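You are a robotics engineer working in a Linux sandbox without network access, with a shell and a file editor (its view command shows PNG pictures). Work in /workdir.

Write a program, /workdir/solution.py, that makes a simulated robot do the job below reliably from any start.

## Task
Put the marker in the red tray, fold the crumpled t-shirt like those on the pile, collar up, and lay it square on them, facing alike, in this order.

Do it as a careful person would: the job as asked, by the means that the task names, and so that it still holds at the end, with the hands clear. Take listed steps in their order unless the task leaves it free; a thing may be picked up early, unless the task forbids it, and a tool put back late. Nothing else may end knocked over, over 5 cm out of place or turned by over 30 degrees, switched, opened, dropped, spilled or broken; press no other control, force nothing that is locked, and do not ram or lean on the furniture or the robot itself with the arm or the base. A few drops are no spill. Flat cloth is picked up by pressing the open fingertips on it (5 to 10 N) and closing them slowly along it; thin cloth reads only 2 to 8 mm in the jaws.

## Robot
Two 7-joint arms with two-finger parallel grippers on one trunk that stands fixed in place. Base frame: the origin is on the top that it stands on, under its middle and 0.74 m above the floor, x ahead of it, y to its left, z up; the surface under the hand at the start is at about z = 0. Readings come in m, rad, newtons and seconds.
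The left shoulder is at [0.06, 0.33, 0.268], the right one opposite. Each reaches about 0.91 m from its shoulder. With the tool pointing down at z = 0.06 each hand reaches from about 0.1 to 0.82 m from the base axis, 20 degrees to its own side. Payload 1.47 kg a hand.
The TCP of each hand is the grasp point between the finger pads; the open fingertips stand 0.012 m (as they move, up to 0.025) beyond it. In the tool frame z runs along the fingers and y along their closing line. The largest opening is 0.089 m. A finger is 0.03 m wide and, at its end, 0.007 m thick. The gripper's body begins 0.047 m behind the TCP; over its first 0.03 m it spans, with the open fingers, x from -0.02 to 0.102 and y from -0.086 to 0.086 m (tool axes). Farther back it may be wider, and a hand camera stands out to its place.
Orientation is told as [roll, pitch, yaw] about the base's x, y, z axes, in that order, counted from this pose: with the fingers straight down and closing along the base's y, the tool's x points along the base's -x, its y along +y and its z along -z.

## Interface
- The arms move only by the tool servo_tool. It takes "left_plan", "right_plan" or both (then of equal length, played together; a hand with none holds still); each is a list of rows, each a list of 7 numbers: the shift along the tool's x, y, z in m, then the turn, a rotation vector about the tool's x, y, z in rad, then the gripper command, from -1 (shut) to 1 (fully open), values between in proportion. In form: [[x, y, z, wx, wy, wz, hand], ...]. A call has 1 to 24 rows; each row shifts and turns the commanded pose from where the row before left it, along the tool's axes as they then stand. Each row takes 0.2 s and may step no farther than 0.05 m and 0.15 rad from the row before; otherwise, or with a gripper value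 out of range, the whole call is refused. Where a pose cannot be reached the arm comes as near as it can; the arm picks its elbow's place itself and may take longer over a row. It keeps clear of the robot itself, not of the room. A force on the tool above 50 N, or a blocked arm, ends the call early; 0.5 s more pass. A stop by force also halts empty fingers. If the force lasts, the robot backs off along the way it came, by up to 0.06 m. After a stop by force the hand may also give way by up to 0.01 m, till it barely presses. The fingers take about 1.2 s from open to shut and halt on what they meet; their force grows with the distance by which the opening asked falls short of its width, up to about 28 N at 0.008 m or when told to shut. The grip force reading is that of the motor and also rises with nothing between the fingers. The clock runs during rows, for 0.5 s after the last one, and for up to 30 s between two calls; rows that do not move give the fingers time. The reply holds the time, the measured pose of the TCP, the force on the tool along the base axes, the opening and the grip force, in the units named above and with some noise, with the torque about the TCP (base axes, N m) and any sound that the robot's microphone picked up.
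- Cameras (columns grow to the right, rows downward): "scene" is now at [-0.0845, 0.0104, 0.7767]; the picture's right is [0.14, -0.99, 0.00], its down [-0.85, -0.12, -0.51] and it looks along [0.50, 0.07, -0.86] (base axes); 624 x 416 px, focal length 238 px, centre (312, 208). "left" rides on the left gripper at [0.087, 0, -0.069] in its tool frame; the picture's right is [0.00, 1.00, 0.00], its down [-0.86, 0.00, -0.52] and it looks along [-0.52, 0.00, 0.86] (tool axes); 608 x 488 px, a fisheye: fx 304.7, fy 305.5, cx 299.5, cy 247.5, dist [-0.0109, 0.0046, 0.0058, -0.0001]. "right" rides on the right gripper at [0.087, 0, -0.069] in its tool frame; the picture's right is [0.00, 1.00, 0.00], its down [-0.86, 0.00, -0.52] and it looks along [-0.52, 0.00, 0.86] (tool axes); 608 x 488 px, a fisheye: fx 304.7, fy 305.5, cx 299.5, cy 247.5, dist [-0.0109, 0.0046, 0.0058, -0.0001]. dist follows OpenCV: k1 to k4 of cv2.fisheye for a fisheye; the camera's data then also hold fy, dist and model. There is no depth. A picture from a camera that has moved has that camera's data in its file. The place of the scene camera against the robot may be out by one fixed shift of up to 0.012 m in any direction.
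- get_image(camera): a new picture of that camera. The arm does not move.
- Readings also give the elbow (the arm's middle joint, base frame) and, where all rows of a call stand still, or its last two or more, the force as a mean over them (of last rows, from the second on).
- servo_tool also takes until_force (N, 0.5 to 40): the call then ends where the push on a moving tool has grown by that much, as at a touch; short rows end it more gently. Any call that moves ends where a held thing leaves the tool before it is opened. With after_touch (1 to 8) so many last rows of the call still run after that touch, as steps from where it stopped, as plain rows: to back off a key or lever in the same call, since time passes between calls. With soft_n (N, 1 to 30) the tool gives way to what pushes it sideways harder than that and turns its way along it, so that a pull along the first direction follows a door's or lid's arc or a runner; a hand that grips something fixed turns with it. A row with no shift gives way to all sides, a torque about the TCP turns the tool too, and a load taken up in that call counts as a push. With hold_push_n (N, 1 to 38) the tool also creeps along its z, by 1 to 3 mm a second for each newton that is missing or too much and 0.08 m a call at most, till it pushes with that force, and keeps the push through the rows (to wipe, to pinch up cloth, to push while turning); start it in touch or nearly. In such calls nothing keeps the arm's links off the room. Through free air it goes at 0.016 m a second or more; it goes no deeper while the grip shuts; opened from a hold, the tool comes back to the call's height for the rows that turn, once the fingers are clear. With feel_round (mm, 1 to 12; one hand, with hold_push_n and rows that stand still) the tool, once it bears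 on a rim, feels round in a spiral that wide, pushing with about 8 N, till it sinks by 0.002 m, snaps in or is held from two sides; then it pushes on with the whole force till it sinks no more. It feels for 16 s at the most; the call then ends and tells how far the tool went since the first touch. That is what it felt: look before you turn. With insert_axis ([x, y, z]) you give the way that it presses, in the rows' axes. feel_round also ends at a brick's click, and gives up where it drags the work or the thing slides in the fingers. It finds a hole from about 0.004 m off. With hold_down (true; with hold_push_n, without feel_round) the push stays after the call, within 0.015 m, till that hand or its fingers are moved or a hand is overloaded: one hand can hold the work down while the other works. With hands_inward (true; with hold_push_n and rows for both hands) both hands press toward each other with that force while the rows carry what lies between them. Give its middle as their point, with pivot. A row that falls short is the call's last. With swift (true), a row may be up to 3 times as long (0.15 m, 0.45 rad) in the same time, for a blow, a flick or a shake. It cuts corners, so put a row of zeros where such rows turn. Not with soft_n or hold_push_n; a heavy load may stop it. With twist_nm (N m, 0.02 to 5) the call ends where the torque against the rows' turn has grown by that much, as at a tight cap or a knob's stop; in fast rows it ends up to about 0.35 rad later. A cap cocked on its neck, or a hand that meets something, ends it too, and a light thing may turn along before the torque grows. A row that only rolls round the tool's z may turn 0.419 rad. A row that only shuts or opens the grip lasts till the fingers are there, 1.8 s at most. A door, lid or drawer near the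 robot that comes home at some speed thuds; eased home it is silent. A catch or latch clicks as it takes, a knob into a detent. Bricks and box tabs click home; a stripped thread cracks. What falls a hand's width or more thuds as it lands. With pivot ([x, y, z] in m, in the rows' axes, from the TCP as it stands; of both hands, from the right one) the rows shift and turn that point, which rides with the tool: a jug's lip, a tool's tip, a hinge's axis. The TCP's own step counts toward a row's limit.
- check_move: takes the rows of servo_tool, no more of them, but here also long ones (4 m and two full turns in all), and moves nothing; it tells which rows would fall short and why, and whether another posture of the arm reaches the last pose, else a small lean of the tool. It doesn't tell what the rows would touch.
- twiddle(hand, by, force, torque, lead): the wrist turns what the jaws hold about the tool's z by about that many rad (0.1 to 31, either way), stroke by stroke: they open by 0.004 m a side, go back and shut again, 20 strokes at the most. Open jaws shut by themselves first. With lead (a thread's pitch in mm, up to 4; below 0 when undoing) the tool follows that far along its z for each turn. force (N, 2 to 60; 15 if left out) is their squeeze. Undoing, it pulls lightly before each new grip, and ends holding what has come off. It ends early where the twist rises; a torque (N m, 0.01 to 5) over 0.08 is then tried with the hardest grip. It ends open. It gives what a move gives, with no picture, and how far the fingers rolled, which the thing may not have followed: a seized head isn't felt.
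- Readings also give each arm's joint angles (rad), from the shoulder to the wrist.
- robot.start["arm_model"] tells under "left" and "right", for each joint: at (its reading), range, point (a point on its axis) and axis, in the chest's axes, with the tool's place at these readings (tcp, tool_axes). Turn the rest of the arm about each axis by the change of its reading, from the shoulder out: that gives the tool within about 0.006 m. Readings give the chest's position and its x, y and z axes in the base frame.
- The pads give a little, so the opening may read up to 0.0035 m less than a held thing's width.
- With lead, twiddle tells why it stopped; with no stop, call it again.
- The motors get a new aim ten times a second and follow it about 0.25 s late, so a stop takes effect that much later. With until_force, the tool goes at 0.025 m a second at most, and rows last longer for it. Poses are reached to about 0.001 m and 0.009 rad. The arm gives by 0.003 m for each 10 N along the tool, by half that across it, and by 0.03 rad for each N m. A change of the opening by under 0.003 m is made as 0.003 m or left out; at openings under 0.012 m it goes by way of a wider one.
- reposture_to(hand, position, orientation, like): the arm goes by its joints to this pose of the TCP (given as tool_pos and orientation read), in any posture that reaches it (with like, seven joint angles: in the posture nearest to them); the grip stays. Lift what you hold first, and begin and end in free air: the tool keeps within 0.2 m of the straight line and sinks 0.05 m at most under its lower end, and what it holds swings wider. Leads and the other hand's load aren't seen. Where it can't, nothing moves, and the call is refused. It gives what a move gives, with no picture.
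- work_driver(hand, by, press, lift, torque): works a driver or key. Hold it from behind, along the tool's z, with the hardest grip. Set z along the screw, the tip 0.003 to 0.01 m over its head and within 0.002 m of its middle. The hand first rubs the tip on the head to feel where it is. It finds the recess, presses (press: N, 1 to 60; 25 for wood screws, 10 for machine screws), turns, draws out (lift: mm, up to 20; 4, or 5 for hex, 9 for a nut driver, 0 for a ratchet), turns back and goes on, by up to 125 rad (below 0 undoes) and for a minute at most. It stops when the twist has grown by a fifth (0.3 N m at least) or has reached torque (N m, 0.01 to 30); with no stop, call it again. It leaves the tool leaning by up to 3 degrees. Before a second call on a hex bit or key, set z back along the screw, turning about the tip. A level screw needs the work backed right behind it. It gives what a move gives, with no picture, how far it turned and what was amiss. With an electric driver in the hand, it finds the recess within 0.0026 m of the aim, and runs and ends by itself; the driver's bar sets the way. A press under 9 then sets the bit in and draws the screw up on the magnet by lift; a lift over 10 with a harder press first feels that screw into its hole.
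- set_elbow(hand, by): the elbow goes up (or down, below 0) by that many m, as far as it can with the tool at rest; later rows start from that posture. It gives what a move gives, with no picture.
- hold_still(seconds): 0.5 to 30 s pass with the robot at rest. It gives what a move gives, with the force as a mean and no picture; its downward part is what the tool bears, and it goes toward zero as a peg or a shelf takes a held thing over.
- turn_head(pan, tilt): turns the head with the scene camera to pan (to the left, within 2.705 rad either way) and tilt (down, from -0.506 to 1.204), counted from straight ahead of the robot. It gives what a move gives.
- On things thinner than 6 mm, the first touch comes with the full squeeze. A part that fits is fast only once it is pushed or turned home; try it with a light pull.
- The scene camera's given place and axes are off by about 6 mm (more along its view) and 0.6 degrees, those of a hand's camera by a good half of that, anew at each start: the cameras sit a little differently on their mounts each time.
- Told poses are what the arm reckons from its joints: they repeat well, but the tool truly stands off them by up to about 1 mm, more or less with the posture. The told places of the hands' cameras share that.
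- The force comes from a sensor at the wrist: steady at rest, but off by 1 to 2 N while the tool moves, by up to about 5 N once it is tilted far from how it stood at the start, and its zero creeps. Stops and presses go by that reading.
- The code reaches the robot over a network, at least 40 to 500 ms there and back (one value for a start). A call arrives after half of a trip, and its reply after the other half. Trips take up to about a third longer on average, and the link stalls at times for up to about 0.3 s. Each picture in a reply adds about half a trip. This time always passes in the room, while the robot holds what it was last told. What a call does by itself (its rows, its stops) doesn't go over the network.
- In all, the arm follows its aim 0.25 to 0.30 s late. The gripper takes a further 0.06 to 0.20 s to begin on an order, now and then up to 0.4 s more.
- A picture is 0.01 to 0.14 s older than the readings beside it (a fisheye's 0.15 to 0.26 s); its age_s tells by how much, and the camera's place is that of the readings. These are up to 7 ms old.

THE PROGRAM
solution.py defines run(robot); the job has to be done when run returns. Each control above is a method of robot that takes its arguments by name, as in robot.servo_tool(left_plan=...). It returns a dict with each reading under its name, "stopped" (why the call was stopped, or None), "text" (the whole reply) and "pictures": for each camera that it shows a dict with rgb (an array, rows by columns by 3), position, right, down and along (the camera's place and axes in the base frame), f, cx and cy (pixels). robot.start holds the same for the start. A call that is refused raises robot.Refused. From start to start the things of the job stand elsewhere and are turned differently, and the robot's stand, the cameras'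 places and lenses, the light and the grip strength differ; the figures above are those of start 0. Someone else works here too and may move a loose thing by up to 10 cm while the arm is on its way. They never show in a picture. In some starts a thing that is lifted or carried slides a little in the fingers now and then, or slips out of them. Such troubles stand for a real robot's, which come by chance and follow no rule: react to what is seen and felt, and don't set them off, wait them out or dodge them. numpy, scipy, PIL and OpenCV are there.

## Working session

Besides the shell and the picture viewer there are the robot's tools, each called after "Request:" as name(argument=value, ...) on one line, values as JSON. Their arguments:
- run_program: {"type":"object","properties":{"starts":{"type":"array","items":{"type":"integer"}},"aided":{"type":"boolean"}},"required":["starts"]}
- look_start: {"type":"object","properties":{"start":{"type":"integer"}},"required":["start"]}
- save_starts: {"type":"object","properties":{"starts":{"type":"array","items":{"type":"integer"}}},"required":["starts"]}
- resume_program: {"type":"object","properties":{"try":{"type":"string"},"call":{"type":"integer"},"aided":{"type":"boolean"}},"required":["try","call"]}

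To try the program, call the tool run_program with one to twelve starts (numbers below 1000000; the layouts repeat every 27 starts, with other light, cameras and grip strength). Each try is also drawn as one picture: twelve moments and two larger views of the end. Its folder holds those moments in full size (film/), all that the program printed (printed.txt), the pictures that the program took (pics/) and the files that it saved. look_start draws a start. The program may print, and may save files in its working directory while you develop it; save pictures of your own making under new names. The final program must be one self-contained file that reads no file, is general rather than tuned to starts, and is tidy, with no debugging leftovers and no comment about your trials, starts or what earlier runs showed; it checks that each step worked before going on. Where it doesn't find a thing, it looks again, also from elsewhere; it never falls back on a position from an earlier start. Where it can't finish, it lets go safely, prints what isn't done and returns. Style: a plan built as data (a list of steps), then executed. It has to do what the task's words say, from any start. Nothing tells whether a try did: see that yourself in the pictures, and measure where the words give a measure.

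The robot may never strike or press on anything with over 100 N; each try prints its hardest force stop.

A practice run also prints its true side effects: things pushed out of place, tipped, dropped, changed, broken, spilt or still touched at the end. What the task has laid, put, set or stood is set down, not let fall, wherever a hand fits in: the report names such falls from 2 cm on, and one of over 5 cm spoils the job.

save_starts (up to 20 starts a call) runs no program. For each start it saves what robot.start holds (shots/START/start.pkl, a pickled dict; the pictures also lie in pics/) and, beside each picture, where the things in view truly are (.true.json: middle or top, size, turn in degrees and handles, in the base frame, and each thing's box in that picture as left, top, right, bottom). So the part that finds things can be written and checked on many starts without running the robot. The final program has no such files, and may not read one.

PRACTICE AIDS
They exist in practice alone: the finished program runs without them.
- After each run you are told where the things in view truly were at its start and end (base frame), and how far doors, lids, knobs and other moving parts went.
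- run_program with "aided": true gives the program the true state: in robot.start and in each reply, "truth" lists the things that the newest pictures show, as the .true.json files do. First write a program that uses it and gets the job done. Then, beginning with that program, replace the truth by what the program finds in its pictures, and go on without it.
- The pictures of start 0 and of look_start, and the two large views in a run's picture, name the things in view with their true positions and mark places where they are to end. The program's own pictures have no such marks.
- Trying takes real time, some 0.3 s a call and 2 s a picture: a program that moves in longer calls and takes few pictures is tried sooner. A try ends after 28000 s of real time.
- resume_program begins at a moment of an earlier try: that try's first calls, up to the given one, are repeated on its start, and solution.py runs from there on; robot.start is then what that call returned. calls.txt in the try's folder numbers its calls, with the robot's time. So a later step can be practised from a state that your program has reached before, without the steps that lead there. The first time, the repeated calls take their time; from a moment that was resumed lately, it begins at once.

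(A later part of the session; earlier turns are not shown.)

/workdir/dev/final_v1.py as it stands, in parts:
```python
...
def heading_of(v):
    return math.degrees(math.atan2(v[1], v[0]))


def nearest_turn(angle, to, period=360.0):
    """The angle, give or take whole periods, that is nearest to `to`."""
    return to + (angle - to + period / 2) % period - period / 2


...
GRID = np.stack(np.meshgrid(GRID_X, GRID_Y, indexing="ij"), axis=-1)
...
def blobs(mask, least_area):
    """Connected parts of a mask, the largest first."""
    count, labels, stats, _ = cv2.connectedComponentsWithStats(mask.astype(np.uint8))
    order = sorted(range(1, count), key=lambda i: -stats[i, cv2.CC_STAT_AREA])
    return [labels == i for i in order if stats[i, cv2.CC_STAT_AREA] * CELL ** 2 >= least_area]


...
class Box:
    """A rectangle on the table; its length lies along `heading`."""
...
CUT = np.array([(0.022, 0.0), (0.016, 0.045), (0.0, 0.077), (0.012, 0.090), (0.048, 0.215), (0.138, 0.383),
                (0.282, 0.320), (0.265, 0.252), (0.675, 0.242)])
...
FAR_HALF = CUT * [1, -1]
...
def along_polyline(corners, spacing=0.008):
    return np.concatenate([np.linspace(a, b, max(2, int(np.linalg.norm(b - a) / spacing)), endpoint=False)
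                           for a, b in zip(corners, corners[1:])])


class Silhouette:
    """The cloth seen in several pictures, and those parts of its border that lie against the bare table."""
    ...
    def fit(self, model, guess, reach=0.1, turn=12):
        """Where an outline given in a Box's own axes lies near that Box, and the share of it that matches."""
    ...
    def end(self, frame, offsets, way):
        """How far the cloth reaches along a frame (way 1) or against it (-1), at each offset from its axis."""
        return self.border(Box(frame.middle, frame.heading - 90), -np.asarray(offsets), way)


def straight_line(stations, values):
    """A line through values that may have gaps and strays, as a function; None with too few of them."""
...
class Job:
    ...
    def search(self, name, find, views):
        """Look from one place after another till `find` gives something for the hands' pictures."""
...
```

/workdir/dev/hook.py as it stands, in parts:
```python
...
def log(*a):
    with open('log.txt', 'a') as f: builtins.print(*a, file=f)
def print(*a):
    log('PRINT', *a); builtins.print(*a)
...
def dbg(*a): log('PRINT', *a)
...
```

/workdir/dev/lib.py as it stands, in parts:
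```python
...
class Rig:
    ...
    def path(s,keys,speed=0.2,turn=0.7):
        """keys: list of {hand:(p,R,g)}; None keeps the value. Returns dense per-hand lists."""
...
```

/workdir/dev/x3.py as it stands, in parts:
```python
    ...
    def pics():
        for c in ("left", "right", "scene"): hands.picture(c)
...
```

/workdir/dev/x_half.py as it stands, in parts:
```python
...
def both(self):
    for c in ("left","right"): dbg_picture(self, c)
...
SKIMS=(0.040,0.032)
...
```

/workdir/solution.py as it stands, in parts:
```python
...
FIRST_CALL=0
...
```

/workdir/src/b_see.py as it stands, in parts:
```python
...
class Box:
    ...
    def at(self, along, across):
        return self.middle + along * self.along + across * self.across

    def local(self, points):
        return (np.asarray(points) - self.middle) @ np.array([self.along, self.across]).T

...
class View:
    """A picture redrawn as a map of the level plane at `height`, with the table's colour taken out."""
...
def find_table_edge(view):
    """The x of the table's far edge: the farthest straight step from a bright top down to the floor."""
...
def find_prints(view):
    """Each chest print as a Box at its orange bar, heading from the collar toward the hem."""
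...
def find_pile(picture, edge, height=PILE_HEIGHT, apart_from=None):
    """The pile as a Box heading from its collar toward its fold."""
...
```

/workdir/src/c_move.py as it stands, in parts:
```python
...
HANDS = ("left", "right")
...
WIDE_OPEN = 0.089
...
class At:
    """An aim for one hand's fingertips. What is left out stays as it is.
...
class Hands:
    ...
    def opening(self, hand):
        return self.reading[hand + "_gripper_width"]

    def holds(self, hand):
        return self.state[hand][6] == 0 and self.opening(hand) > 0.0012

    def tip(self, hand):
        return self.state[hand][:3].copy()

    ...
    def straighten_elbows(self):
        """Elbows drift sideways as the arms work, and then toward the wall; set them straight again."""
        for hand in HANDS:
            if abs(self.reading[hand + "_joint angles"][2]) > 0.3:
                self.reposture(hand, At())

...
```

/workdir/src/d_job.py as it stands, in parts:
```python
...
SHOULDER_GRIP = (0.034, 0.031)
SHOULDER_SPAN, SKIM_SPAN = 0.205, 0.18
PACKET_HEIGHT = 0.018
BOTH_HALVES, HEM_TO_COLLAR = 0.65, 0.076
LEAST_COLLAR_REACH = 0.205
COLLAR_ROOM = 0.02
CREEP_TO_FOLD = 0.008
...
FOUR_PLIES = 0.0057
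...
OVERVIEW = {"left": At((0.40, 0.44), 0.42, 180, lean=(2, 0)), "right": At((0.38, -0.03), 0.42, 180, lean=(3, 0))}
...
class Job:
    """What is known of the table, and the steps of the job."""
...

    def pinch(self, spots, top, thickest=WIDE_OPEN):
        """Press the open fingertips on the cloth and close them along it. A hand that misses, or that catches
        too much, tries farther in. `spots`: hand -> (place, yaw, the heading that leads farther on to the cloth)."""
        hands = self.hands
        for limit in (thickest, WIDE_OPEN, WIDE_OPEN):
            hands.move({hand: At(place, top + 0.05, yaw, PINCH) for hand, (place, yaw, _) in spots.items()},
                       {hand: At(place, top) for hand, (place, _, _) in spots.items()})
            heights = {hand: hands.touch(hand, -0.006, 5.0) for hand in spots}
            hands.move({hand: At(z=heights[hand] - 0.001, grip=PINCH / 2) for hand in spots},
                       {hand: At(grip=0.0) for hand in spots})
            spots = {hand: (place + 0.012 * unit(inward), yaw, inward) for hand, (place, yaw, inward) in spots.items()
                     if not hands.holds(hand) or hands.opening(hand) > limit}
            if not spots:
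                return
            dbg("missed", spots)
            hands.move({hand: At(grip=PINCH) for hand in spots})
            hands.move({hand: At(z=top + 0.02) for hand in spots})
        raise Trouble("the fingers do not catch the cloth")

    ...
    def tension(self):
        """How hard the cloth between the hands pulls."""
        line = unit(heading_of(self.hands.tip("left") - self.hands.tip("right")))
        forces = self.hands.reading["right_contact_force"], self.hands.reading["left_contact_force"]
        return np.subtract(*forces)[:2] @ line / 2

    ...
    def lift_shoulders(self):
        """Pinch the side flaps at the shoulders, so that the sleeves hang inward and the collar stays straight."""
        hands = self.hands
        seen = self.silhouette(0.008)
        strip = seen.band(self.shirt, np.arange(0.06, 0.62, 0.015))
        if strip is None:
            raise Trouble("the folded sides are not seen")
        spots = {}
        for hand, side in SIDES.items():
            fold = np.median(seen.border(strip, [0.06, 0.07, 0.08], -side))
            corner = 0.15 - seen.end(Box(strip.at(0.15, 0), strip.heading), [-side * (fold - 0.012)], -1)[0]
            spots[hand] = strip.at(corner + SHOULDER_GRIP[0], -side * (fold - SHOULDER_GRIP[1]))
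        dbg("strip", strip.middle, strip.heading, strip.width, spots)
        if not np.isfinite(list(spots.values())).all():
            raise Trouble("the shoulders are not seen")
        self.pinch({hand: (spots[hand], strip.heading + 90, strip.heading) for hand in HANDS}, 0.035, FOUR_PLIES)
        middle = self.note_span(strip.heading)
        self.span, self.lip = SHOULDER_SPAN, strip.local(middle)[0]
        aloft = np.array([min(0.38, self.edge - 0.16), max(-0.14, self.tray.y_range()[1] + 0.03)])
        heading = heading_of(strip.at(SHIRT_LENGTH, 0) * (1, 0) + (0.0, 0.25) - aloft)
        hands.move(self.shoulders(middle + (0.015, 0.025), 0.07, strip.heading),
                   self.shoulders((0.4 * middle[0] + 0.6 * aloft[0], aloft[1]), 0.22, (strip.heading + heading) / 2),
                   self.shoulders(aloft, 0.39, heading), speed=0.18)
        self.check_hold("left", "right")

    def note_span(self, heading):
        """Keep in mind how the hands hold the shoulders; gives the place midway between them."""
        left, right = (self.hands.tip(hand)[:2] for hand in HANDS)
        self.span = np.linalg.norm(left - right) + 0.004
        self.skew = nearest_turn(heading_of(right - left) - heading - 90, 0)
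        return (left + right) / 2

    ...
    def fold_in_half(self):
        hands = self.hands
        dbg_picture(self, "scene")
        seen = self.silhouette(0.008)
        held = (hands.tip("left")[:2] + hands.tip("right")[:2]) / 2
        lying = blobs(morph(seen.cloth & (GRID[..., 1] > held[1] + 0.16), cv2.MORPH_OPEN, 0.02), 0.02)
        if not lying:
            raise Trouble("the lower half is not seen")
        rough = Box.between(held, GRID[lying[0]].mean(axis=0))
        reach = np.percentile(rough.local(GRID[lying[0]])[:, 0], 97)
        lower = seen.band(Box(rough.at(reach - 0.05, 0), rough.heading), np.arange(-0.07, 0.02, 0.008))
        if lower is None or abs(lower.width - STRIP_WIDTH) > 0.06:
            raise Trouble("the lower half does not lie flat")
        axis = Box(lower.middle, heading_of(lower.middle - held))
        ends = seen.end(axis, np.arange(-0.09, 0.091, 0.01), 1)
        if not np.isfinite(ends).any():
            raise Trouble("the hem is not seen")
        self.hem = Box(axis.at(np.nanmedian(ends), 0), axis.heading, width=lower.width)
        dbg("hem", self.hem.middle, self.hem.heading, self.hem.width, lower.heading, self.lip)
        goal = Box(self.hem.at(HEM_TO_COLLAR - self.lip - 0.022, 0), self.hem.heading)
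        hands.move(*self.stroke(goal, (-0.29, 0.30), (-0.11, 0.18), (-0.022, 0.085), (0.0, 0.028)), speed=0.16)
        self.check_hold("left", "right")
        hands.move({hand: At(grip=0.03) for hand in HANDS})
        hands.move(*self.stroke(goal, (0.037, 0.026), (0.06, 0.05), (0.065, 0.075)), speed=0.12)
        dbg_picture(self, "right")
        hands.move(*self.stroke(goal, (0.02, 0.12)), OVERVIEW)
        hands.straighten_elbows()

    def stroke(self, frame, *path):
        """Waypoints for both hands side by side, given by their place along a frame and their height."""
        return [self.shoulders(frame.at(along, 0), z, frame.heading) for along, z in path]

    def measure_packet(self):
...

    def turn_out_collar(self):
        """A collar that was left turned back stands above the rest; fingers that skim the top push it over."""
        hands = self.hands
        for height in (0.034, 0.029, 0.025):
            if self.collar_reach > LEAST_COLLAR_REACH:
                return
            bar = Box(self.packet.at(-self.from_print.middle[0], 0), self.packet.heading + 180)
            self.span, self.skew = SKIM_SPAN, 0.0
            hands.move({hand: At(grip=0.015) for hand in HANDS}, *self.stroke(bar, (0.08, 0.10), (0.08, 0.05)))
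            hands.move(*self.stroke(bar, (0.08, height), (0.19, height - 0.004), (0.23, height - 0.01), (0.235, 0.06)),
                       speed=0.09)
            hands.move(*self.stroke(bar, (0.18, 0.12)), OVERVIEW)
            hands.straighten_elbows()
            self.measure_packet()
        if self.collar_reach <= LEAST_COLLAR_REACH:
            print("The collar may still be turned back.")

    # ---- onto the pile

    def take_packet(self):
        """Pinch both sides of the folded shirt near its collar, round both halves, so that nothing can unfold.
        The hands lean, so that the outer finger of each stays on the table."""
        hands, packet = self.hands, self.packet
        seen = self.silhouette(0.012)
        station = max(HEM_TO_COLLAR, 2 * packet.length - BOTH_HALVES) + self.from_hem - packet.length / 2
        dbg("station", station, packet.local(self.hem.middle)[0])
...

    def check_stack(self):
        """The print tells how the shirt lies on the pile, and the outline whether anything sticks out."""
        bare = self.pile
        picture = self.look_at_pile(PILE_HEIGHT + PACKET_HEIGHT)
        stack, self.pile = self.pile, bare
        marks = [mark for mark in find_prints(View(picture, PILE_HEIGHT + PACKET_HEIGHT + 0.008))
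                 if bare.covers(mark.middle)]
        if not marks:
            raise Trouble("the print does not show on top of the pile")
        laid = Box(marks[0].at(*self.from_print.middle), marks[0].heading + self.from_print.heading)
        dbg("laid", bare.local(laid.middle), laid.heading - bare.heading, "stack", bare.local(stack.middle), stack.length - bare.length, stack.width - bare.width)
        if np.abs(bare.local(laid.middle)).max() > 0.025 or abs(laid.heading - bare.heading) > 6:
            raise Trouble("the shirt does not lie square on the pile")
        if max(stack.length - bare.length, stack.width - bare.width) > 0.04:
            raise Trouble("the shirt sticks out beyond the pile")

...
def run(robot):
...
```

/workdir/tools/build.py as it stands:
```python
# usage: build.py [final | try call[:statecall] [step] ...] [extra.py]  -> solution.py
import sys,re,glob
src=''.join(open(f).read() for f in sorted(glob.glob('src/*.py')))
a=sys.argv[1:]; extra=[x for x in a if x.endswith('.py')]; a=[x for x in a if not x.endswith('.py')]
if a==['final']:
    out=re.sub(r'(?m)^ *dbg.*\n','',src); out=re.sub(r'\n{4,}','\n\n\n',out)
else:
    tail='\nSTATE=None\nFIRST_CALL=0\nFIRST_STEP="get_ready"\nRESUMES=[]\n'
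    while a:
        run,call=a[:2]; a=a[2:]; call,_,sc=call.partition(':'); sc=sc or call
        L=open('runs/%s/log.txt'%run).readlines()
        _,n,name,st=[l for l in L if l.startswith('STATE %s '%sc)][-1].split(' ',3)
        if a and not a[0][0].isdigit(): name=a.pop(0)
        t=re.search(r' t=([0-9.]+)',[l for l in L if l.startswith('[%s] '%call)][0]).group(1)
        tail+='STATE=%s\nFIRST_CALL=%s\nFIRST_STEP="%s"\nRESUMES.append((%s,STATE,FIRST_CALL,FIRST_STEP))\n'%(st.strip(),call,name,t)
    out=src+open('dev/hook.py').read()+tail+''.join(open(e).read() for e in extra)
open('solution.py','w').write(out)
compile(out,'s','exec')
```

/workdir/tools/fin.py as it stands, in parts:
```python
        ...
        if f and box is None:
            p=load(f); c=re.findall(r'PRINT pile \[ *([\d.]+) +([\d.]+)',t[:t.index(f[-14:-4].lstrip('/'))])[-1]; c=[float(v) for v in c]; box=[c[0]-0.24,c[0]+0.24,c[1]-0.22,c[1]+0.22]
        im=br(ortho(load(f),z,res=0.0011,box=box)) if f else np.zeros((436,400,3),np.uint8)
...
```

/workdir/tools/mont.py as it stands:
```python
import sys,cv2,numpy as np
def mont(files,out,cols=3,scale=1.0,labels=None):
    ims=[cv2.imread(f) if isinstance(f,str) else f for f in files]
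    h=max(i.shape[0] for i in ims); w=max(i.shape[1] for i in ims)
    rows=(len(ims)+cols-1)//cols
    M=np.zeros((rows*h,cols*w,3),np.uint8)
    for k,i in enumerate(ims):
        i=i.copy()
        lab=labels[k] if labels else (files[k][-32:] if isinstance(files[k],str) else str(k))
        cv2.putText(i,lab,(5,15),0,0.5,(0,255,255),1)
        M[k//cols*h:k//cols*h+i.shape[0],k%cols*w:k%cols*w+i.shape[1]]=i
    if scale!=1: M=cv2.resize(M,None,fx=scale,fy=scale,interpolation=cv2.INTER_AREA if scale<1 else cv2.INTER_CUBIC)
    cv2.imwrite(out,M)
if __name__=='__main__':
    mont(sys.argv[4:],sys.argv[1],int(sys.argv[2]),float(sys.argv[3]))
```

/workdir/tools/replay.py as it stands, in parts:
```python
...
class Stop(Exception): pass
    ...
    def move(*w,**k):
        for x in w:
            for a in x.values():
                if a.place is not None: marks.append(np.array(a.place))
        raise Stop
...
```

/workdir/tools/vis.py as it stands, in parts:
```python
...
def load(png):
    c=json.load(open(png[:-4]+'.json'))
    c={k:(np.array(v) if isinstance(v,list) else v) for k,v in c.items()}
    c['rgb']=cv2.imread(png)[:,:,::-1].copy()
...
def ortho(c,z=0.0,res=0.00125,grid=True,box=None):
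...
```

```bash
cd /workdir; cat > tools/rel.py <<'E'
# rel.py run: hand pictures during the release, then packets
import sys,glob,re; sys.path.insert(0,'tools')
from vis import *
def br(i): return np.clip(255*(i/255.)**0.55,0,255).astype(np.uint8)
R='runs/'+sys.argv[1]; ims=[];lab=[]
for f in sorted(glob.glob(R+'/c*_*.png'))[2:]:
    if 'scene' in f: continue
    p=load(f)
    if p['position'][2]<0.3: im=cv2.resize(br(cv2.imread(f))[90:400,110:500],(390,310))
    else: im=br(ortho(p,0.015,res=0.0012,box=[0.17,0.542,-0.13,0.338]))[:310,:390]
    ims.append(cv2.resize(im,(390,310))); lab.append(os.path.basename(f)[:-4])
mont(ims,'v/m1.png',4,1,labels=lab)
E
python3 tools/rel.py 051_start414; grep -E "PRINT|real=" runs/051_start414/log.txt | cut -c1-150
```

```text
PRINT init -3.1115301594071525 0.0035 0.004
PRINT hem [0.3448 0.1918] 96.06816767901394 0.26508125 100.1197987368837 0.064
[78] servo_tool rows=16 t=181.6 real=54 
[81] servo_tool rows=1 t=184.1 real=82 
[84] servo_tool rows=3 t=186.3 real=105 
[87] servo_tool rows=3 t=188.5 real=126 
[88] servo_tool rows=11 t=191.5 real=138 
PRINT packet [0.3646 0.0554] -81.2055213270798 0.3105 0.2644761904761905
PRINT print [0.3738 0.0221] -92.9527305993189 0.17044513947559886 [-0.0327 -0.0109] reach 0.17930985661652865
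[91] servo_tool rows=14 t=197.0 real=154 
[92] servo_tool rows=11 t=200.0 real=178 
[93] servo_tool rows=11 t=203.2 real=184 
PRINT packet [0.3626 0.0694] -81.2055213270798 0.34040000000000004 0.2636666666666667
PRINT print [0.3735 0.0219] -93.09956801671194 0.17005682903485322 [-0.0469 -0.0135] reach 0.2078650112570816
PRINT Done: the marker is in the tray, and the shirt lies folded on the pile.
```

View /workdir/v/m1.png

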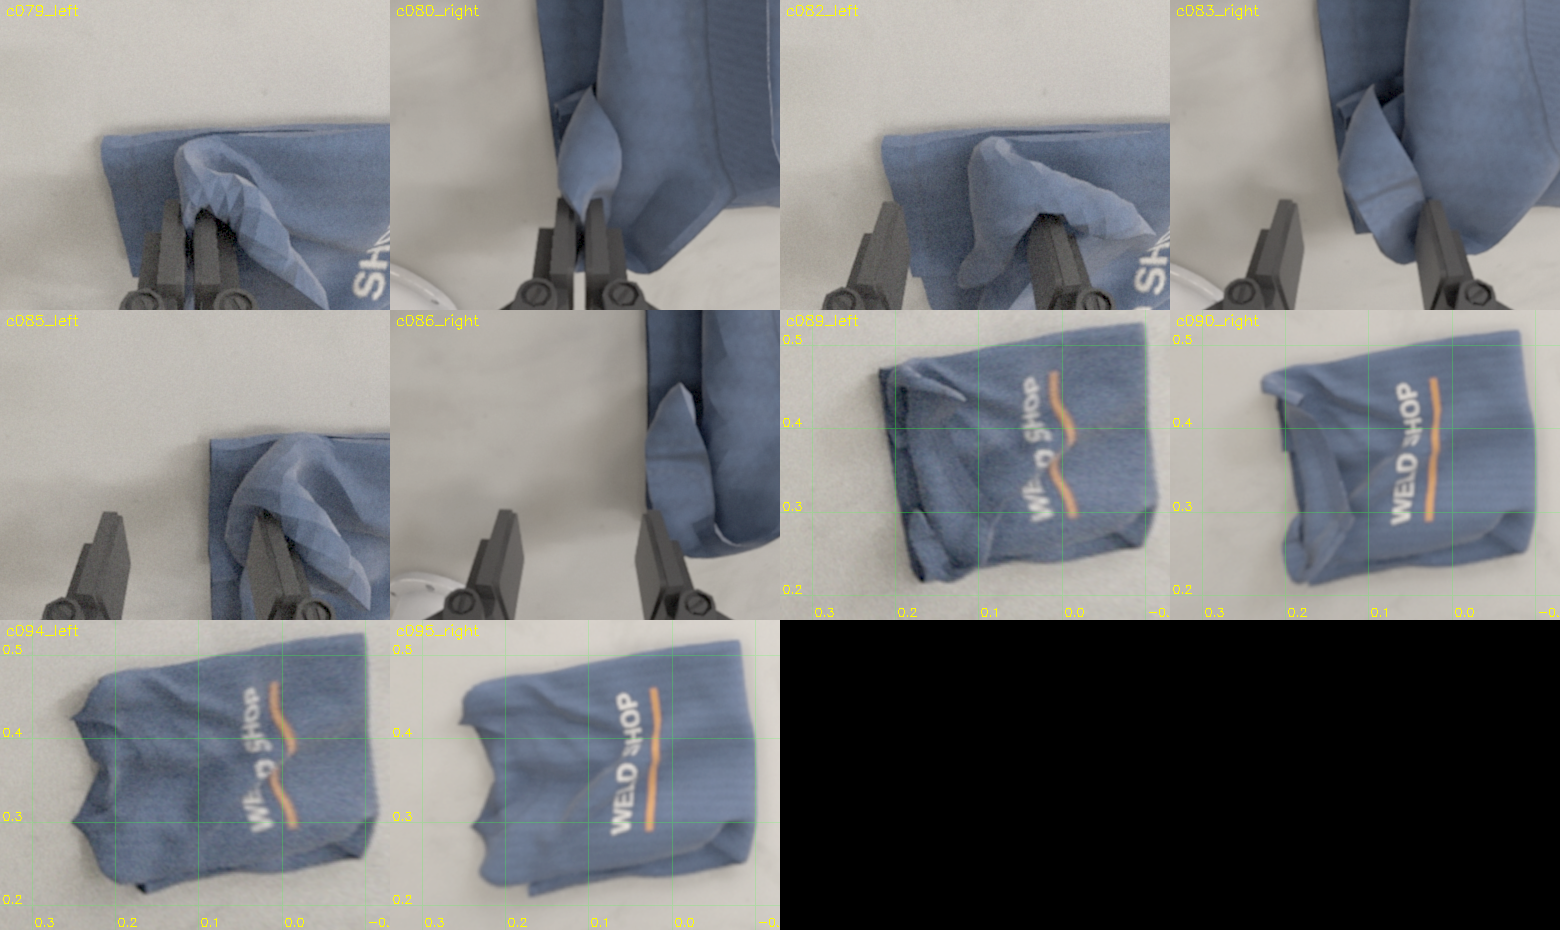

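```bash
cd /workdir; cat > dev/x_r2.py <<'E'
def release(self, goal):
    hands=self.hands
    self.span=0.236
    hands.move(*self.stroke(goal, (-0.29, 0.30)), speed=0.16)
    dbg("tension", self.tension())
    hands.move(*self.stroke(goal, (-0.11, 0.18), (-0.022, 0.085), (0.0, 0.028)), speed=0.16)
    dbg("tension", self.tension())
    both(self)
    hands.move({hand: At(grip=0.03) for hand in HANDS})
    hands.move(*self.stroke(goal, (0.037, 0.026), (0.06, 0.05), (0.065, 0.075)), speed=0.12)
E
python3 tools/build.py dev/x_half.py dev/x_r2.py
```

```text
(no output)
```

Request:
resume_program(try="050_start414", call=75)

```text
start 414: the program ran to its end; ended at 202 s after 16 calls; force stops 0; side effects: none; picture: runs/052_start414/film.png
truly, at the start (base frame, m): marker middle [0.515, 0.519, 0.01], turned 107.0 degrees; red tray top [0.364, -0.249, 0.004], turned 74.0 degrees; blue work t-shirt middle [0.352, 0.154, 0.02], its own corners (two of the hem, then the upper outer ends) [[0.428, -0.099, 0.01], [0.367, 0.095, 0.001], [0.333, 0.195, 0.02], [0.362, -0.111, 0.006]], the middle of its top edge [0.324, 0.108, 0.002], 25% lying open; folded blue t-shirt middle [0.277, 0.589, 0.029], turned 91.0 degrees; folded blue t-shirt middle [0.271, 0.583, 0.01], turned 89.0 degrees; red tray middle [0.364, -0.249, 0.013], turned 74.0 degrees
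truly, at the end (base frame, m): marker middle [0.367, -0.3, 0.014], turned 163.0 degrees; red tray top [0.362, -0.297, 0.004], turned 73.0 degrees; blue work t-shirt middle [0.364, 0.062, 0.015], its own corners (two of the hem, then the upper outer ends) [[0.278, 0.178, 0.006], [0.376, 0.205, 0.016], [0.494, 0.079, 0.01], [0.303, 0.104, 0.015]], the middle of its top edge [0.367, 0.241, 0.002], 27% lying open
Done: the marker is in the tray, and the shirt lies folded on the pile.
```

```bash
cd /workdir; python3 tools/rel.py 052_start414; grep -E "PRINT" runs/052_start414/log.txt | cut -c1-150
```

```text
PRINT init -3.1115301594071525 0.0035 0.004
PRINT hem [0.3447 0.1918] 96.07664301882856 0.2653392857142857 99.9462224991162 0.064
PRINT tension 1.4058848862959186
PRINT tension 1.497991825134713
PRINT packet [0.3633 0.0572] -83.3202657867909 0.3064 0.26631578947368423
PRINT print [0.3731 0.0234] -90.20788978022426 0.1640691356170167 [-0.0338 -0.0099] reach 0.18181290962963303
PRINT packet [0.3607 0.0774] -83.63704210925543 0.34665 0.2673846153846154
PRINT print [0.3731 0.0234] -90.30992559146148 0.16411686594917765 [-0.0539 -0.0127] reach 0.2193944258378295
PRINT Done: the marker is in the tray, and the shirt lies folded on the pile.
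```

View /workdir/v/m1.png

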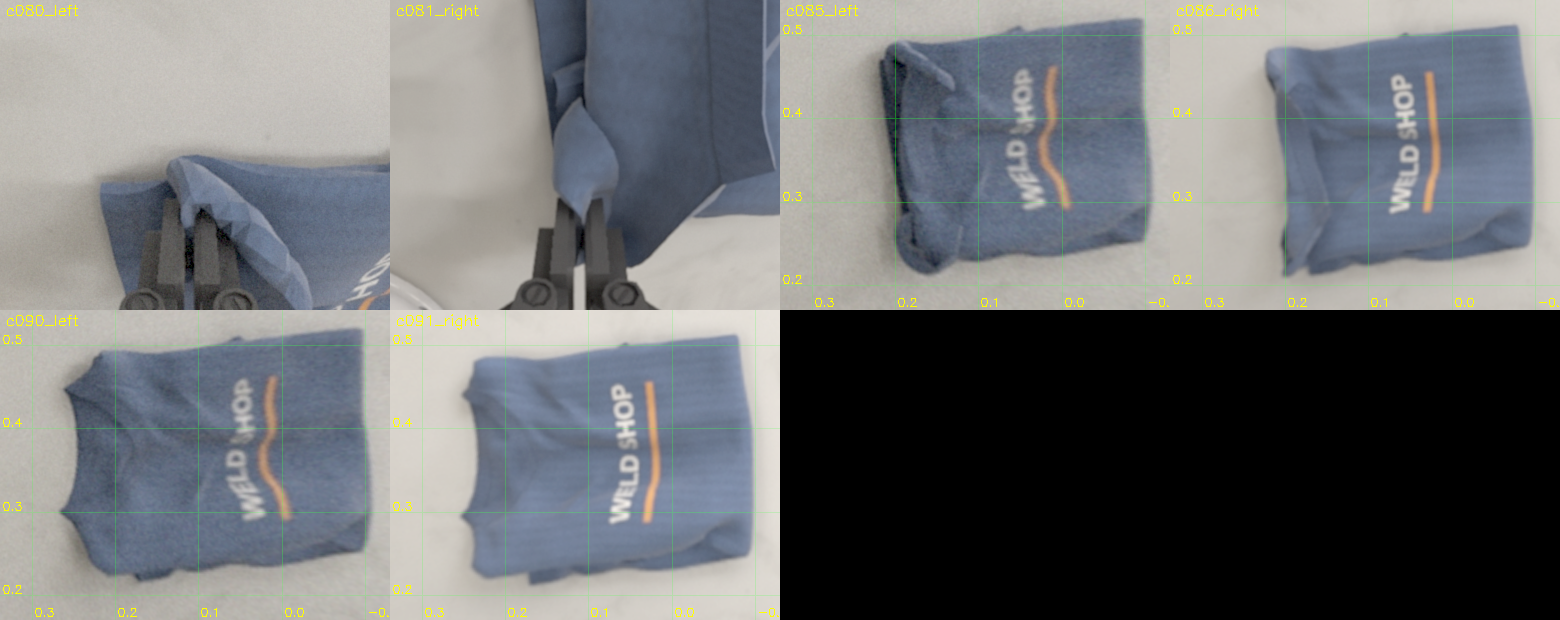

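```bash
cd /workdir; cat > /tmp/ten.py <<'E'
import re,numpy as np,glob
for r in '039_start271 039_start275 040_start280 040_start283 041_start298 047_start302 047_start303 048_start305 048_start307 051_start414 052_start414'.split():
    L=open('runs/%s/log.txt'%r).read().splitlines()
    st=None; cur={}; out=[]
    for l in L:
        if l.startswith('STATE'): st=l.split()[2]
        m=re.match(r' +([lr]) (\[.*?\]) (\[.*?\]) F (\[.*?\]) w ([\d.]+)',l)
        if m and st in('lift_shoulders','fold_in_half'):
            from scipy.spatial.transform import Rotation as Ro
            p,o,F=[np.array(eval(x)) for x in m.groups()[1:4]]; tip=p+0.025*Ro.from_euler('xyz',o,degrees=True).apply([0,0,-1])
            cur[m.group(1)]=(tip,F,float(m.group(5)))
            if len(cur)==2 and cur['l'][2]<0.01 and cur['r'][2]<0.01:
                d=(cur['l'][0]-cur['r'][0])[:2]; n=np.linalg.norm(d)
                out.append('z%.2f s%.3f T%.1f'%(tip[2],n,(cur['r'][1]-cur['l'][1])[:2]@d/n/2))
    print(r,' | '.join(out[-6:]))
E
python3 /tmp/ten.py
```

```text
039_start271 z0.00 s0.184 T0.4 | z0.39 s0.299 T0.5 | z0.39 s0.196 T0.6 | z0.03 s0.405 T0.5 | z0.03 s0.197 T1.0
039_start275 z0.00 s0.201 T0.4 | z0.39 s0.283 T0.1 | z0.39 s0.213 T0.2 | z0.03 s0.405 T0.5 | z0.03 s0.213 T0.3
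040_start280 z0.00 s0.207 T0.3 | z0.39 s0.282 T-0.1 | z0.39 s0.218 T0.2 | z0.03 s0.409 T0.1 | z0.03 s0.218 T0.4
040_start283 z0.00 s0.210 T0.4 | z0.39 s0.343 T0.2 | z0.39 s0.222 T0.6 | z0.03 s0.392 T0.2 | z0.03 s0.221 T0.5
041_start298 z0.00 s0.192 T0.4 | z0.00 s0.192 T0.5 | z0.39 s0.321 T0.3 | z0.39 s0.203 T0.5 | z0.03 s0.376 T0.0 | z0.03 s0.203 T0.3
047_start302 z0.00 s0.192 T0.2 | z0.39 s0.272 T0.2 | z0.39 s0.205 T-0.0 | z0.03 s0.392 T0.2 | z0.03 s0.205 T0.3
047_start303 z0.00 s0.202 T0.5 | z0.01 s0.202 T0.3 | z0.39 s0.303 T0.2 | z0.39 s0.206 T0.5 | z0.03 s0.385 T0.6 | z0.03 s0.204 T0.3
048_start305 z0.00 s0.195 T0.6 | z0.01 s0.195 T0.3 | z0.39 s0.309 T0.6 | z0.39 s0.205 T0.4 | z0.03 s0.373 T0.4 | z0.03 s0.203 T0.6
048_start307 z0.00 s0.211 T-0.2 | z0.39 s0.247 T-0.5 | z0.39 s0.205 T-0.4 | z0.03 s0.393 T0.1 | z0.03 s0.204 T0.1
051_start414 z0.05 s0.205 T0.3
052_start414 z0.30 s0.236 T1.4 | z0.03 s0.363 T0.8 | z0.03 s0.235 T1.5
```

```bash
cd /workdir; cat > /tmp/sk.py <<'E'
import re,sys,glob; sys.path.insert(0,'tools')
from vis import *
import importlib.util
from scipy.spatial.transform import Rotation as Ro
spec=importlib.util.spec_from_file_location('S','dev/final_v1.py'); S=importlib.util.module_from_spec(spec); spec.loader.exec_module(S)
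for r in '038_start224 039_start271 039_start275 040_start280 040_start283 041_start298 047_start302 047_start303 048_start305 048_start307 052_start414'.split():
    R='runs/'+r; L=open(R+'/log.txt').read().splitlines()
    st=None; cur={}; pin=rel=None; pics={}
    for l in L:
        if l.startswith('STATE'): st=l.split()[2]
        if ' pic ' in l: pics.setdefault(st,[]).append(l.split()[2])
        m=re.match(r' +([lr]) (\[.*?\]) (\[.*?\]) F (\[.*?\]) w ([\d.]+)',l)
        if m:
            p,o,F=[np.array(eval(x)) for x in m.groups()[1:4]]; cur[m.group(1)]=p+0.025*Ro.from_euler('xyz',o,degrees=True).apply([0,0,-1])
            if m.group(1)=='r' and float(m.group(5))<0.01 and cur['r'][2]<0.04:
                h=S.nearest_turn(S.heading_of(cur['r']-cur['l'])-90,90)
                if st=='lift_shoulders': pin=h
                if st=='fold_in_half': rel=h
    t='\n'.join(L)
    def sil(step,z):
        f=[x for x in pics[step] if 'scene' not in x][:2]; return S.Silhouette([load(R+'/'+x+'.png') for x in f],0.63,S.Box((0.3,0.65),0,0.6,0.5),z)
    col=None
    if 'lift_shoulders' in pics:
        s=sil('lift_shoulders',0.006); pts=S.GRID[S.blobs(s.cloth&(S.GRID[...,1]<0)&(S.GRID[...,0]<0.46),0.01)[0]]
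        g=S.Box((pts[:,0].mean()-0.01,pts[:,1].min()+0.005),86)
        c,mt=s.fit(S.along_polyline(np.vstack([S.CUT[3:0:-1],S.FAR_HALF[:4]]),0.004),g,0.04,14); col=c.heading
    hem=re.search(r'PRINT hem \[.*?\] (.*)',t).group(1).split()
    pk=re.findall(r'PRINT packet \[(.*?)\] (\S+)',t)[-1]; pr=re.findall(r'PRINT print \[.*?\] (\S+)',t)
    s=sil('measure_packet',0.012); fr=S.Box([float(v) for v in pk[0].split()],float(pk[1])); off=np.arange(-0.1,0.101,0.005)
    ln=S.straight_line(off,s.end(fr,off,1)); fold=fr.heading-np.degrees(np.arctan(ln(1)-ln(0)))+180
    f=lambda v:'  -  ' if v is None else '%5.1f'%v
    print(r,'collar',f(col),'pinch',f(pin),'| hem',f(float(hem[0])),'lower',f(float(hem[2]) if len(hem)>2 else None),'hands',f(rel),'pred collar',f(None if col is None else rel+(pin-col)),'| print',f(float(pr[-1])+180 if pr else None),'sides',f(fr.heading+180),'fold',f(fold))
E
python3 /tmp/sk.py
```

```text
038_start224 collar  83.9 pinch  81.4 | hem  96.5 lower   -   hands  96.1 pred collar  93.6 | print  90.9 sides  92.2 fold  90.1
039_start271 collar  87.6 pinch  85.7 | hem  96.9 lower   -   hands  98.9 pred collar  97.0 | print  95.4 sides  99.9 fold  99.0
039_start275 collar  83.7 pinch  82.9 | hem  95.0 lower   -   hands  93.6 pred collar  92.7 | print  92.7 sides  93.7 fold  95.6Traceback (most recent call last):
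  File "/tmp/sk.py", line 28, in <module>
    pk=re.findall(r'PRINT packet \[(.*?)\] (\S+)',t)[-1]; pr=re.findall(r'PRINT print \[.*?\] (\S+)',t)
       ~~~~~~~~~~~~~~~~~~~~~~~~~~~~~~~~~~~~~~~~~~~~~^^^^
IndexError: list index out of range
```

```bash
cd /workdir; sed -i 's/ 040_start280//' /tmp/sk.py; python3 /tmp/sk.py
```

```text
038_start224 collar  83.9 pinch  81.4 | hem  96.5 lower   -   hands  96.1 pred collar  93.6 | print  90.9 sides  92.2 fold  90.1
039_start271 collar  87.6 pinch  85.7 | hem  96.9 lower   -   hands  98.9 pred collar  97.0 | print  95.4 sides  99.9 fold  99.0
039_start275 collar  83.7 pinch  82.9 | hem  95.0 lower   -   hands  93.6 pred collar  92.7 | print  92.7 sides  93.7 fold  95.6
040_start283 collar  80.5 pinch  79.2 | hem  98.7 lower   -   hands  94.8 pred collar  93.5 | print  98.8 sides 100.4 fold  98.9
041_start298 collar  85.6 pinch  81.8 | hem  97.0 lower  95.3 hands  95.4 pred collar  91.5 | print  91.9 sides  93.4 fold  93.4
047_start302 collar  85.7 pinch  84.5 | hem  91.1 lower  92.7 hands  91.7 pred collar  90.4 | print  88.1 sides  92.8 fold  90.4
047_start303 collar  84.6 pinch  83.9 | hem  89.7 lower  97.9 hands  93.7 pred collar  92.9 | print  98.5 sides  99.5 fold 102.4
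048_start305 collar  86.9 pinch  83.9 | hem  90.6 lower  99.4 hands  97.2 pred collar  94.2 | print  99.0 sides 100.9 fold 101.7
048_start307 collar  90.5 pinch  92.5 | hem  88.8 lower  99.2 hands  95.5 pred collar  97.5 | print  93.7 sides  97.2 fold  94.5
052_start414 collar   -   pinch   -   | hem  96.1 lower  99.9 hands  92.3 pred collar   -   | print  89.7 sides  96.4 fold  93.8
```

```bash
cd /workdir; python3 - <<'E'
s=open('src/d_job.py').read()
def rep(a,b):
    global s
    assert s.count(a)==1,(a,s.count(a)); s=s.replace(a,b)
rep("BOTH_HALVES, HEM_TO_COLLAR = 0.65, 0.076","BOTH_HALVES, HEM_TO_COLLAR = 0.65, 0.068")
rep("SHOULDER_SPAN, SKIM_SPAN = 0.205, 0.18","SHOULDER_SPAN, SHOULDER_STRETCH, SKIM_SPAN = 0.205, 0.028, 0.18")
rep("LEAST_COLLAR_REACH = 0.205\n","SKIMS = ((0.040, 0.218), (0.033, 0.203), (0.027, 0.195))\n")
rep('''    def pinch(self, spots, top, thickest=WIDE_OPEN):
        """Press the open fingertips on the cloth and close them along it. A hand that misses, or that catches
        too much, tries farther in. `spots`: hand -> (place, yaw, the heading that leads farther on to the cloth)."""
        hands = self.hands
        for limit in (thickest, WIDE_OPEN, WIDE_OPEN):
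''','''    def pinch(self, spots, top):
        """Press the open fingertips on the cloth and close them along it. A hand that misses tries farther in.
        `spots`: hand -> (place, yaw, the heading that leads farther on to the cloth)."""
        hands = self.hands
        for _ in range(3):
''')
rep("if not hands.holds(hand) or hands.opening(hand) > limit}","if not hands.holds(hand)}")
rep("for hand in HANDS}, 0.035, FOUR_PLIES)","for hand in HANDS}, 0.035)")
rep("self.span, self.lip = SHOULDER_SPAN, strip.local(middle)[0]","self.span, self.lip = max(self.span, SHOULDER_SPAN), strip.local(middle)[0]")
rep('''        hands.move(*self.stroke(goal, (-0.29, 0.30), (-0.11, 0.18), (-0.022, 0.085), (0.0, 0.028)), speed=0.16)
''','''        self.skew = np.clip(lower.heading - axis.heading, -8, 8)
        over = self.stroke(goal, (-0.29, 0.30), (-0.11, 0.18), (-0.022, 0.085))
        self.span += SHOULDER_STRETCH
        hands.move(*over, *self.stroke(goal, (0.0, 0.028)), speed=0.16)
''')
a=s.index("    def turn_out_collar"); b=s.index("    # ---- onto the pile")
s=s[:a]+'''    def turn_out_collar(self):
        """The collar often stands up, leaning back; fingers that skim over the shirt tip it forward.
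        The farther it falls short of its full reach from the print, the lower they may go."""
        hands = self.hands
        for height, reach in SKIMS:
            if self.collar_reach > reach:
                return
            bar = self.chest()
            self.span, self.skew = SKIM_SPAN, 0.0
            hands.move({hand: At(grip=0.015) for hand in HANDS}, *self.stroke(bar, (0.09, 0.10), (0.09, 0.055)))
            hands.move(*self.stroke(bar, (0.09, height), (0.22, height), (0.235, 0.07)), speed=0.09)
            hands.move(*self.stroke(bar, (0.18, 0.12)), OVERVIEW)
            hands.straighten_elbows()
            self.measure_packet()
            if np.linalg.norm(self.chest().middle - bar.middle) > 0.02:
                break
        if self.collar_reach <= SKIMS[-1][1]:
            print("The collar may still be turned back.")

    def chest(self):
        """A frame on the folded shirt's middle line, at its print, heading toward the collar."""
        return Box(self.packet.at(-self.from_print.middle[0], 0), self.packet.heading + 180)

'''+s[b:]
open('src/d_job.py','w').write(s)
E
cat > dev/x_init.py <<'E'

FIRST_STEP="fold_in_half"; FIRST_CALL=75
_init=Job.__init__
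def init(self, robot):
    _init(self, robot)
    self.edge=0.57; self.pile=Box((0.286,0.592),0.0,0.343,0.279); self.tray=Box((0.36,-0.30),170,0.2,0.11)
    self.note_span(self.hands.state["left"][3]-90); self.span=SHOULDER_SPAN; self.lip=0.064
Job.__init__=init
TIDY_UP=[]
E
python3 tools/build.py dev/x_init.py; grep -n "dbg_picture" src/d_job.py
```

```text
312:        dbg_picture(self, "scene")
315:        dbg_picture(self, "scene")
324:        dbg_picture(self, "scene")
356:        dbg_picture(self, "scene")
394:        dbg_picture(self, "right")
501:        dbg_picture(self, "scene")
526:        dbg_picture(self, "right")
658:        dbg_picture(self, "scene")
```

Request:
resume_program(try="050_start414", call=75)

```text
start 414: the program ran to its end; ended at 270 s after 43 calls; force stops 0; side effects: shirt pile was pushed out of place; picture: runs/053_start414/film.png
truly, at the start (base frame, m): marker middle [0.515, 0.519, 0.01], turned 107.0 degrees; red tray top [0.364, -0.249, 0.004], turned 74.0 degrees; blue work t-shirt middle [0.352, 0.154, 0.02], its own corners (two of the hem, then the upper outer ends) [[0.428, -0.099, 0.01], [0.367, 0.095, 0.001], [0.333, 0.195, 0.02], [0.362, -0.111, 0.006]], the middle of its top edge [0.324, 0.108, 0.002], 25% lying open; folded blue t-shirt middle [0.277, 0.589, 0.029], turned 91.0 degrees; folded blue t-shirt middle [0.271, 0.583, 0.01], turned 89.0 degrees; red tray middle [0.364, -0.249, 0.013], turned 74.0 degrees
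truly, at the end (base frame, m): marker middle [0.367, -0.3, 0.014], turned 163.0 degrees; red tray top [0.362, -0.297, 0.004], turned 73.0 degrees; blue work t-shirt middle [0.391, 0.402, 0.053], its own corners (two of the hem, then the upper outer ends) [[0.266, 0.331, 0.045], [0.252, 0.433, 0.052], [0.367, 0.505, 0.06], [0.391, 0.346, 0.057]], the middle of its top edge [0.215, 0.424, 0.041], 28% lying open; folded blue t-shirt middle [0.371, 0.409, 0.029], turned 91.0 degrees; folded blue t-shirt middle [0.365, 0.404, 0.01], turned 88.0 degrees
Done: the marker is in the tray, and the shirt lies folded on the pile.
```

```bash
cd /workdir; cat > tools/pk.py <<'E'
# pk.py run...: every packet measurement and the stack, from a dev log
import sys,glob,re; sys.path.insert(0,'tools')
from vis import *
def br(i): return np.clip(255*(i/255.)**0.6,0,255).astype(np.uint8)
ims=[];lab=[]
for r in sys.argv[1:]:
    R='runs/'+r; st=None; pics=[]; row=[]; t=open(R+'/log.txt').read()
    for l in t.splitlines():
        if l.startswith('STATE'): st=l.split()[2]
        if ' pic ' in l: pics.append((st,l.split()[2]))
    get=lambda steps,cam:[p for s,p in pics if s in steps and cam in p]
    for p in get(('lift_shoulders',),'right')[:1]: row.append(ortho(load(R+'/'+p+'.png'),0.008,res=0.0012,box=[0.06,0.54,-0.2,0.268]))
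    pk=[p for p in get(('measure_packet','turn_out_collar'),'right')]
    for p in ([pk[0],pk[-1]] if pk else []): row.append(ortho(load(R+'/'+p+'.png'),0.018,res=0.0012,box=[0.12,0.6,-0.16,0.308]))
    for p in get(('check_stack',),'left')[:1]:
        c=[float(v) for v in re.findall(r'PRINT pile \[ *([\d.]+) +([\d.]+)',t[:t.index(p)])[-1]]
        row.append(ortho(load(R+'/'+p+'.png'),0.048,res=0.0012,box=[c[0]-0.24,c[0]+0.24,c[1]-0.234,c[1]+0.234]))
    row=[cv2.resize(br(i),(390,400)) for i in row]; row+= [np.zeros((400,390,3),np.uint8)]*(4-len(row))
    ims+=row; lab+=[r,'','','']
    print('==',r); print('\n'.join(re.sub(r'(\d\.\d{4})\d+',r'\1',l)[6:150] for l in t.splitlines() if re.match(r'PRINT (pack|print|The|laid|Could|missed|hem \[|strip|Not|Done)',l)))
mont(ims,'v/m1.png',4,1,labels=lab)
E
python3 tools/pk.py 053_start414
```

```text
== 053_start414
hem [0.3449 0.1918] 96.0525 0.2651 100.0323 0.064
packet [0.3663 0.055 ] -81.8203 0.3033 0.2655
print [0.3788 0.0222] -87.5123 0.1657 [-0.0333 -0.011 ] reach 0.1826
packet [0.3645 0.073 ] -81.6367 0.3402 0.2642
print [0.378 0.022] -87.7138 0.1646 [-0.0515 -0.0115] reach 0.2168
laid [0.0012 0.0039] 1.9507 stack [0.001 0.004] 0.0020 -0.0040
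Done: the marker is in the tray, and the shirt lies folded on the pile.
```

View /workdir/v/m1.png

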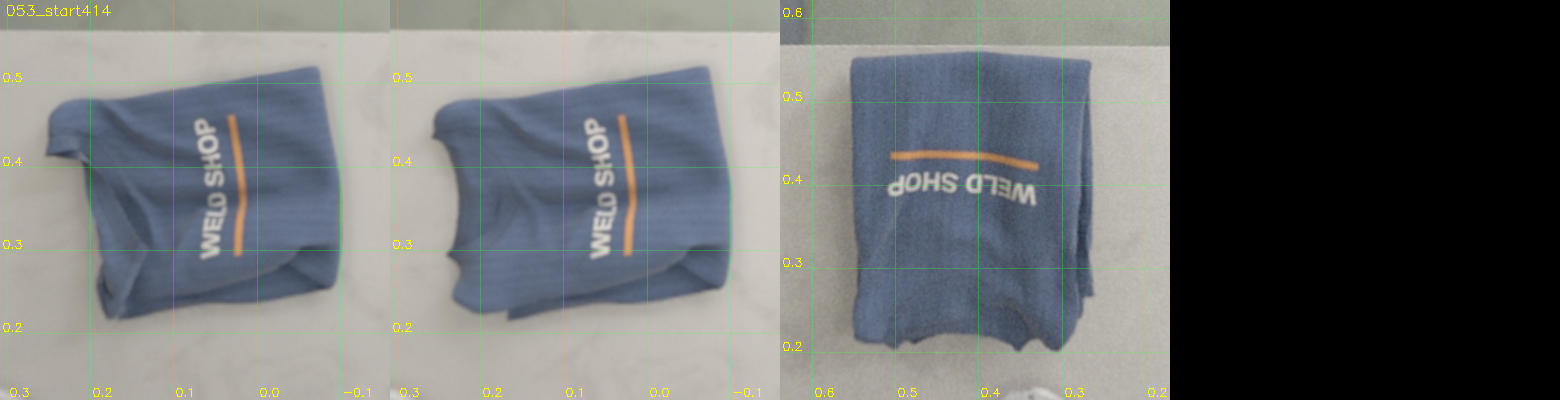

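```bash
cd /workdir; python3 tools/build.py final; cp solution.py dev/final_v3.py; awk 'length>120' solution.py | wc -l; grep -n "FOUR_PLIES\|LEAST_COLLAR" solution.py
```

```text
0
602:FOUR_PLIES = 0.0057
1149:            lacking = [hand for hand in lacking if hands.opening(hand) < FOUR_PLIES]
```

Request:
run_program(starts=[438,443])

```text
start 438: the program ran to its end; ended at 299 s after 127 calls; force stops 0; side effects: none; picture: runs/054_start438/film.png
truly, at the start (base frame, m): marker middle [0.563, 0.412, 0.01], turned 68.0 degrees; red tray top [0.363, -0.19, 0.004], turned 94.0 degrees; blue work t-shirt middle [0.402, 0.204, 0.02], its own corners (two of the hem, then the upper outer ends) [[0.478, -0.049, 0.01], [0.417, 0.145, 0.001], [0.383, 0.245, 0.02], [0.412, -0.061, 0.006]], the middle of its top edge [0.374, 0.158, 0.002], 25% lying open; red tray middle [0.363, -0.19, 0.013], turned 94.0 degrees; folded blue t-shirt middle [0.327, 0.639, 0.029], turned 91.0 degrees; folded blue t-shirt middle [0.321, 0.633, 0.01], turned 89.0 degrees
truly, at the end (base frame, m): marker middle [0.37, -0.193, 0.014], turned -176.0 degrees; red tray top [0.362, -0.191, 0.004], turned 94.0 degrees; blue work t-shirt middle [0.34, 0.62, 0.052], its own corners (two of the hem, then the upper outer ends) [[0.203, 0.584, 0.047], [0.206, 0.676, 0.049], [0.301, 0.732, 0.049], [0.301, 0.517, 0.049]], the middle of its top edge [0.173, 0.623, 0.041], 28% lying open; red tray middle [0.362, -0.191, 0.013], turned 94.0 degrees; folded blue t-shirt middle [0.327, 0.639, 0.029], turned 93.0 degrees; folded blue t-shirt middle [0.321, 0.635, 0.01], turned 90.0 degrees
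Done: the marker is in the tray, and the shirt lies folded on the pile.

start 443: the program ran to its end; ended at 292 s after 139 calls; force stops 0; side effects: none; picture: runs/054_start443/film.png
truly, at the start (base frame, m): marker middle [0.496, 0.442, 0.01], turned 92.0 degrees; red tray top [0.333, -0.265, 0.004], turned 109.0 degrees; blue work t-shirt middle [0.352, 0.154, 0.02], its own corners (two of the hem, then the upper outer ends) [[0.428, -0.099, 0.01], [0.367, 0.095, 0.001], [0.333, 0.195, 0.02], [0.362, -0.111, 0.006]], the middle of its top edge [0.324, 0.108, 0.002], 25% lying open; folded blue t-shirt middle [0.276, 0.589, 0.029], turned 91.0 degrees; folded blue t-shirt middle [0.271, 0.583, 0.01], turned 89.0 degrees; red tray middle [0.333, -0.265, 0.013], turned 109.0 degrees
truly, at the end (base frame, m): marker middle [0.335, -0.257, 0.014], turned -162.0 degrees; red tray top [0.332, -0.259, 0.004], turned 109.0 degrees; blue work t-shirt middle [0.3, 0.608, 0.053], its own corners (two of the hem, then the upper outer ends) [[0.185, 0.547, 0.045], [0.162, 0.653, 0.049], [0.312, 0.694, 0.048], [0.24, 0.548, 0.051]], the middle of its top edge [0.127, 0.638, 0.041], 27% lying open; red tray middle [0.332, -0.259, 0.013], turned 109.0 degrees; folded blue t-shirt middle [0.279, 0.602, 0.029], turned 92.0 degrees; folded blue t-shirt middle [0.273, 0.598, 0.01], turned 89.0 degrees
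Done: the marker is in the tray, and the shirt lies folded on the pile.
```

```bash
cd /workdir; cat > tools/fin3.py <<'E'
# judge final-build runs from pics/: fin3.py run...   -> v/m1.png (strip, first packet, last packet, stack)
import sys,glob,re,importlib.util; sys.path.insert(0,'tools')
from vis import *
spec=importlib.util.spec_from_file_location('S','dev/final_v3.py'); S=importlib.util.module_from_spec(spec); spec.loader.exec_module(S)
def br(i): return np.clip(255*(i/255.)**0.6,0,255).astype(np.uint8)
ims=[];lab=[]
for r in sys.argv[1:]:
    fs=sorted(glob.glob('runs/'+r+'/pics/*.png')); n=lambda f:int(os.path.basename(f)[:3])
    pairs=[(a,b) for a,b in zip(fs,fs[1:]) if 'left' in a and 'right' in b and n(b)==n(a)+1 and n(a)>55]
    over=[abs(load(b)['position'][1]+0.03)<0.05 and abs(load(a)['position'][1]-0.44)<0.05 and abs(load(a)['position'][0]-0.32)<0.03 for a,b in pairs]
    k=[i for i,(a,b) in enumerate(pairs) if load(a)['position'][1]<0.1][0]
    pk=[p for p,o in list(zip(pairs,over))[k+1:] if o]
    row=[ortho(load(pairs[k-1][1]),0.008,res=0.0012,box=[0.06,0.54,-0.2,0.268])]
    row+=[ortho(load(p[1]),0.018,res=0.0012,box=[0.12,0.6,-0.16,0.308]) for p in (pk[0],pk[-1])]
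    sc=[n(f) for f in fs if 'scene' in f][-1]; lefts=[f for f in fs if 'left' in f]; txt=''
    if sc:
        edge=S.find_table_edge(S.View(load(lefts[1]))); b0=S.find_pile(load(lefts[1]),edge)
        p=load([f for f in lefts if n(f)>sc][0]); b=S.find_pile(p,edge+0.15,0.058); c=b.middle if b else (0.39,0.4)
        row.append(ortho(p,0.048,res=0.001,box=[c[0]-0.2,c[0]+0.2,c[1]-0.195,c[1]+0.195]))
        m=[m for m in S.find_prints(S.View(p,0.064))]
        txt='pile %.3f x %.3f, stack %.3f x %.3f heading %.1f'%(b0.length,b0.width,b.length,b.width,b.heading)+''.join(' print %s %.1f'%(np.round(b.local(x.middle),3),x.heading) for x in m) if b else 'none'
    print(r,'skims',len(pk)-1,txt)
    row=[cv2.resize(br(i),(390,400)) for i in row]; row+= [np.zeros((400,390,3),np.uint8)]*(4-len(row)); ims+=row; lab+=[r,'','','']
mont(ims,'v/m1.png',4,1,labels=lab)
E
python3 tools/fin3.py 054_start438 054_start443
```

```text
Traceback (most recent call last):
  File "/workdir/tools/fin3.py", line 14, in <module>
    row+=[ortho(load(p[1]),0.018,res=0.0012,box=[0.12,0.6,-0.16,0.308]) for p in (pk[0],pk[-1])]
                                                                                  ~~^^^
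IndexError: list index out of range
```

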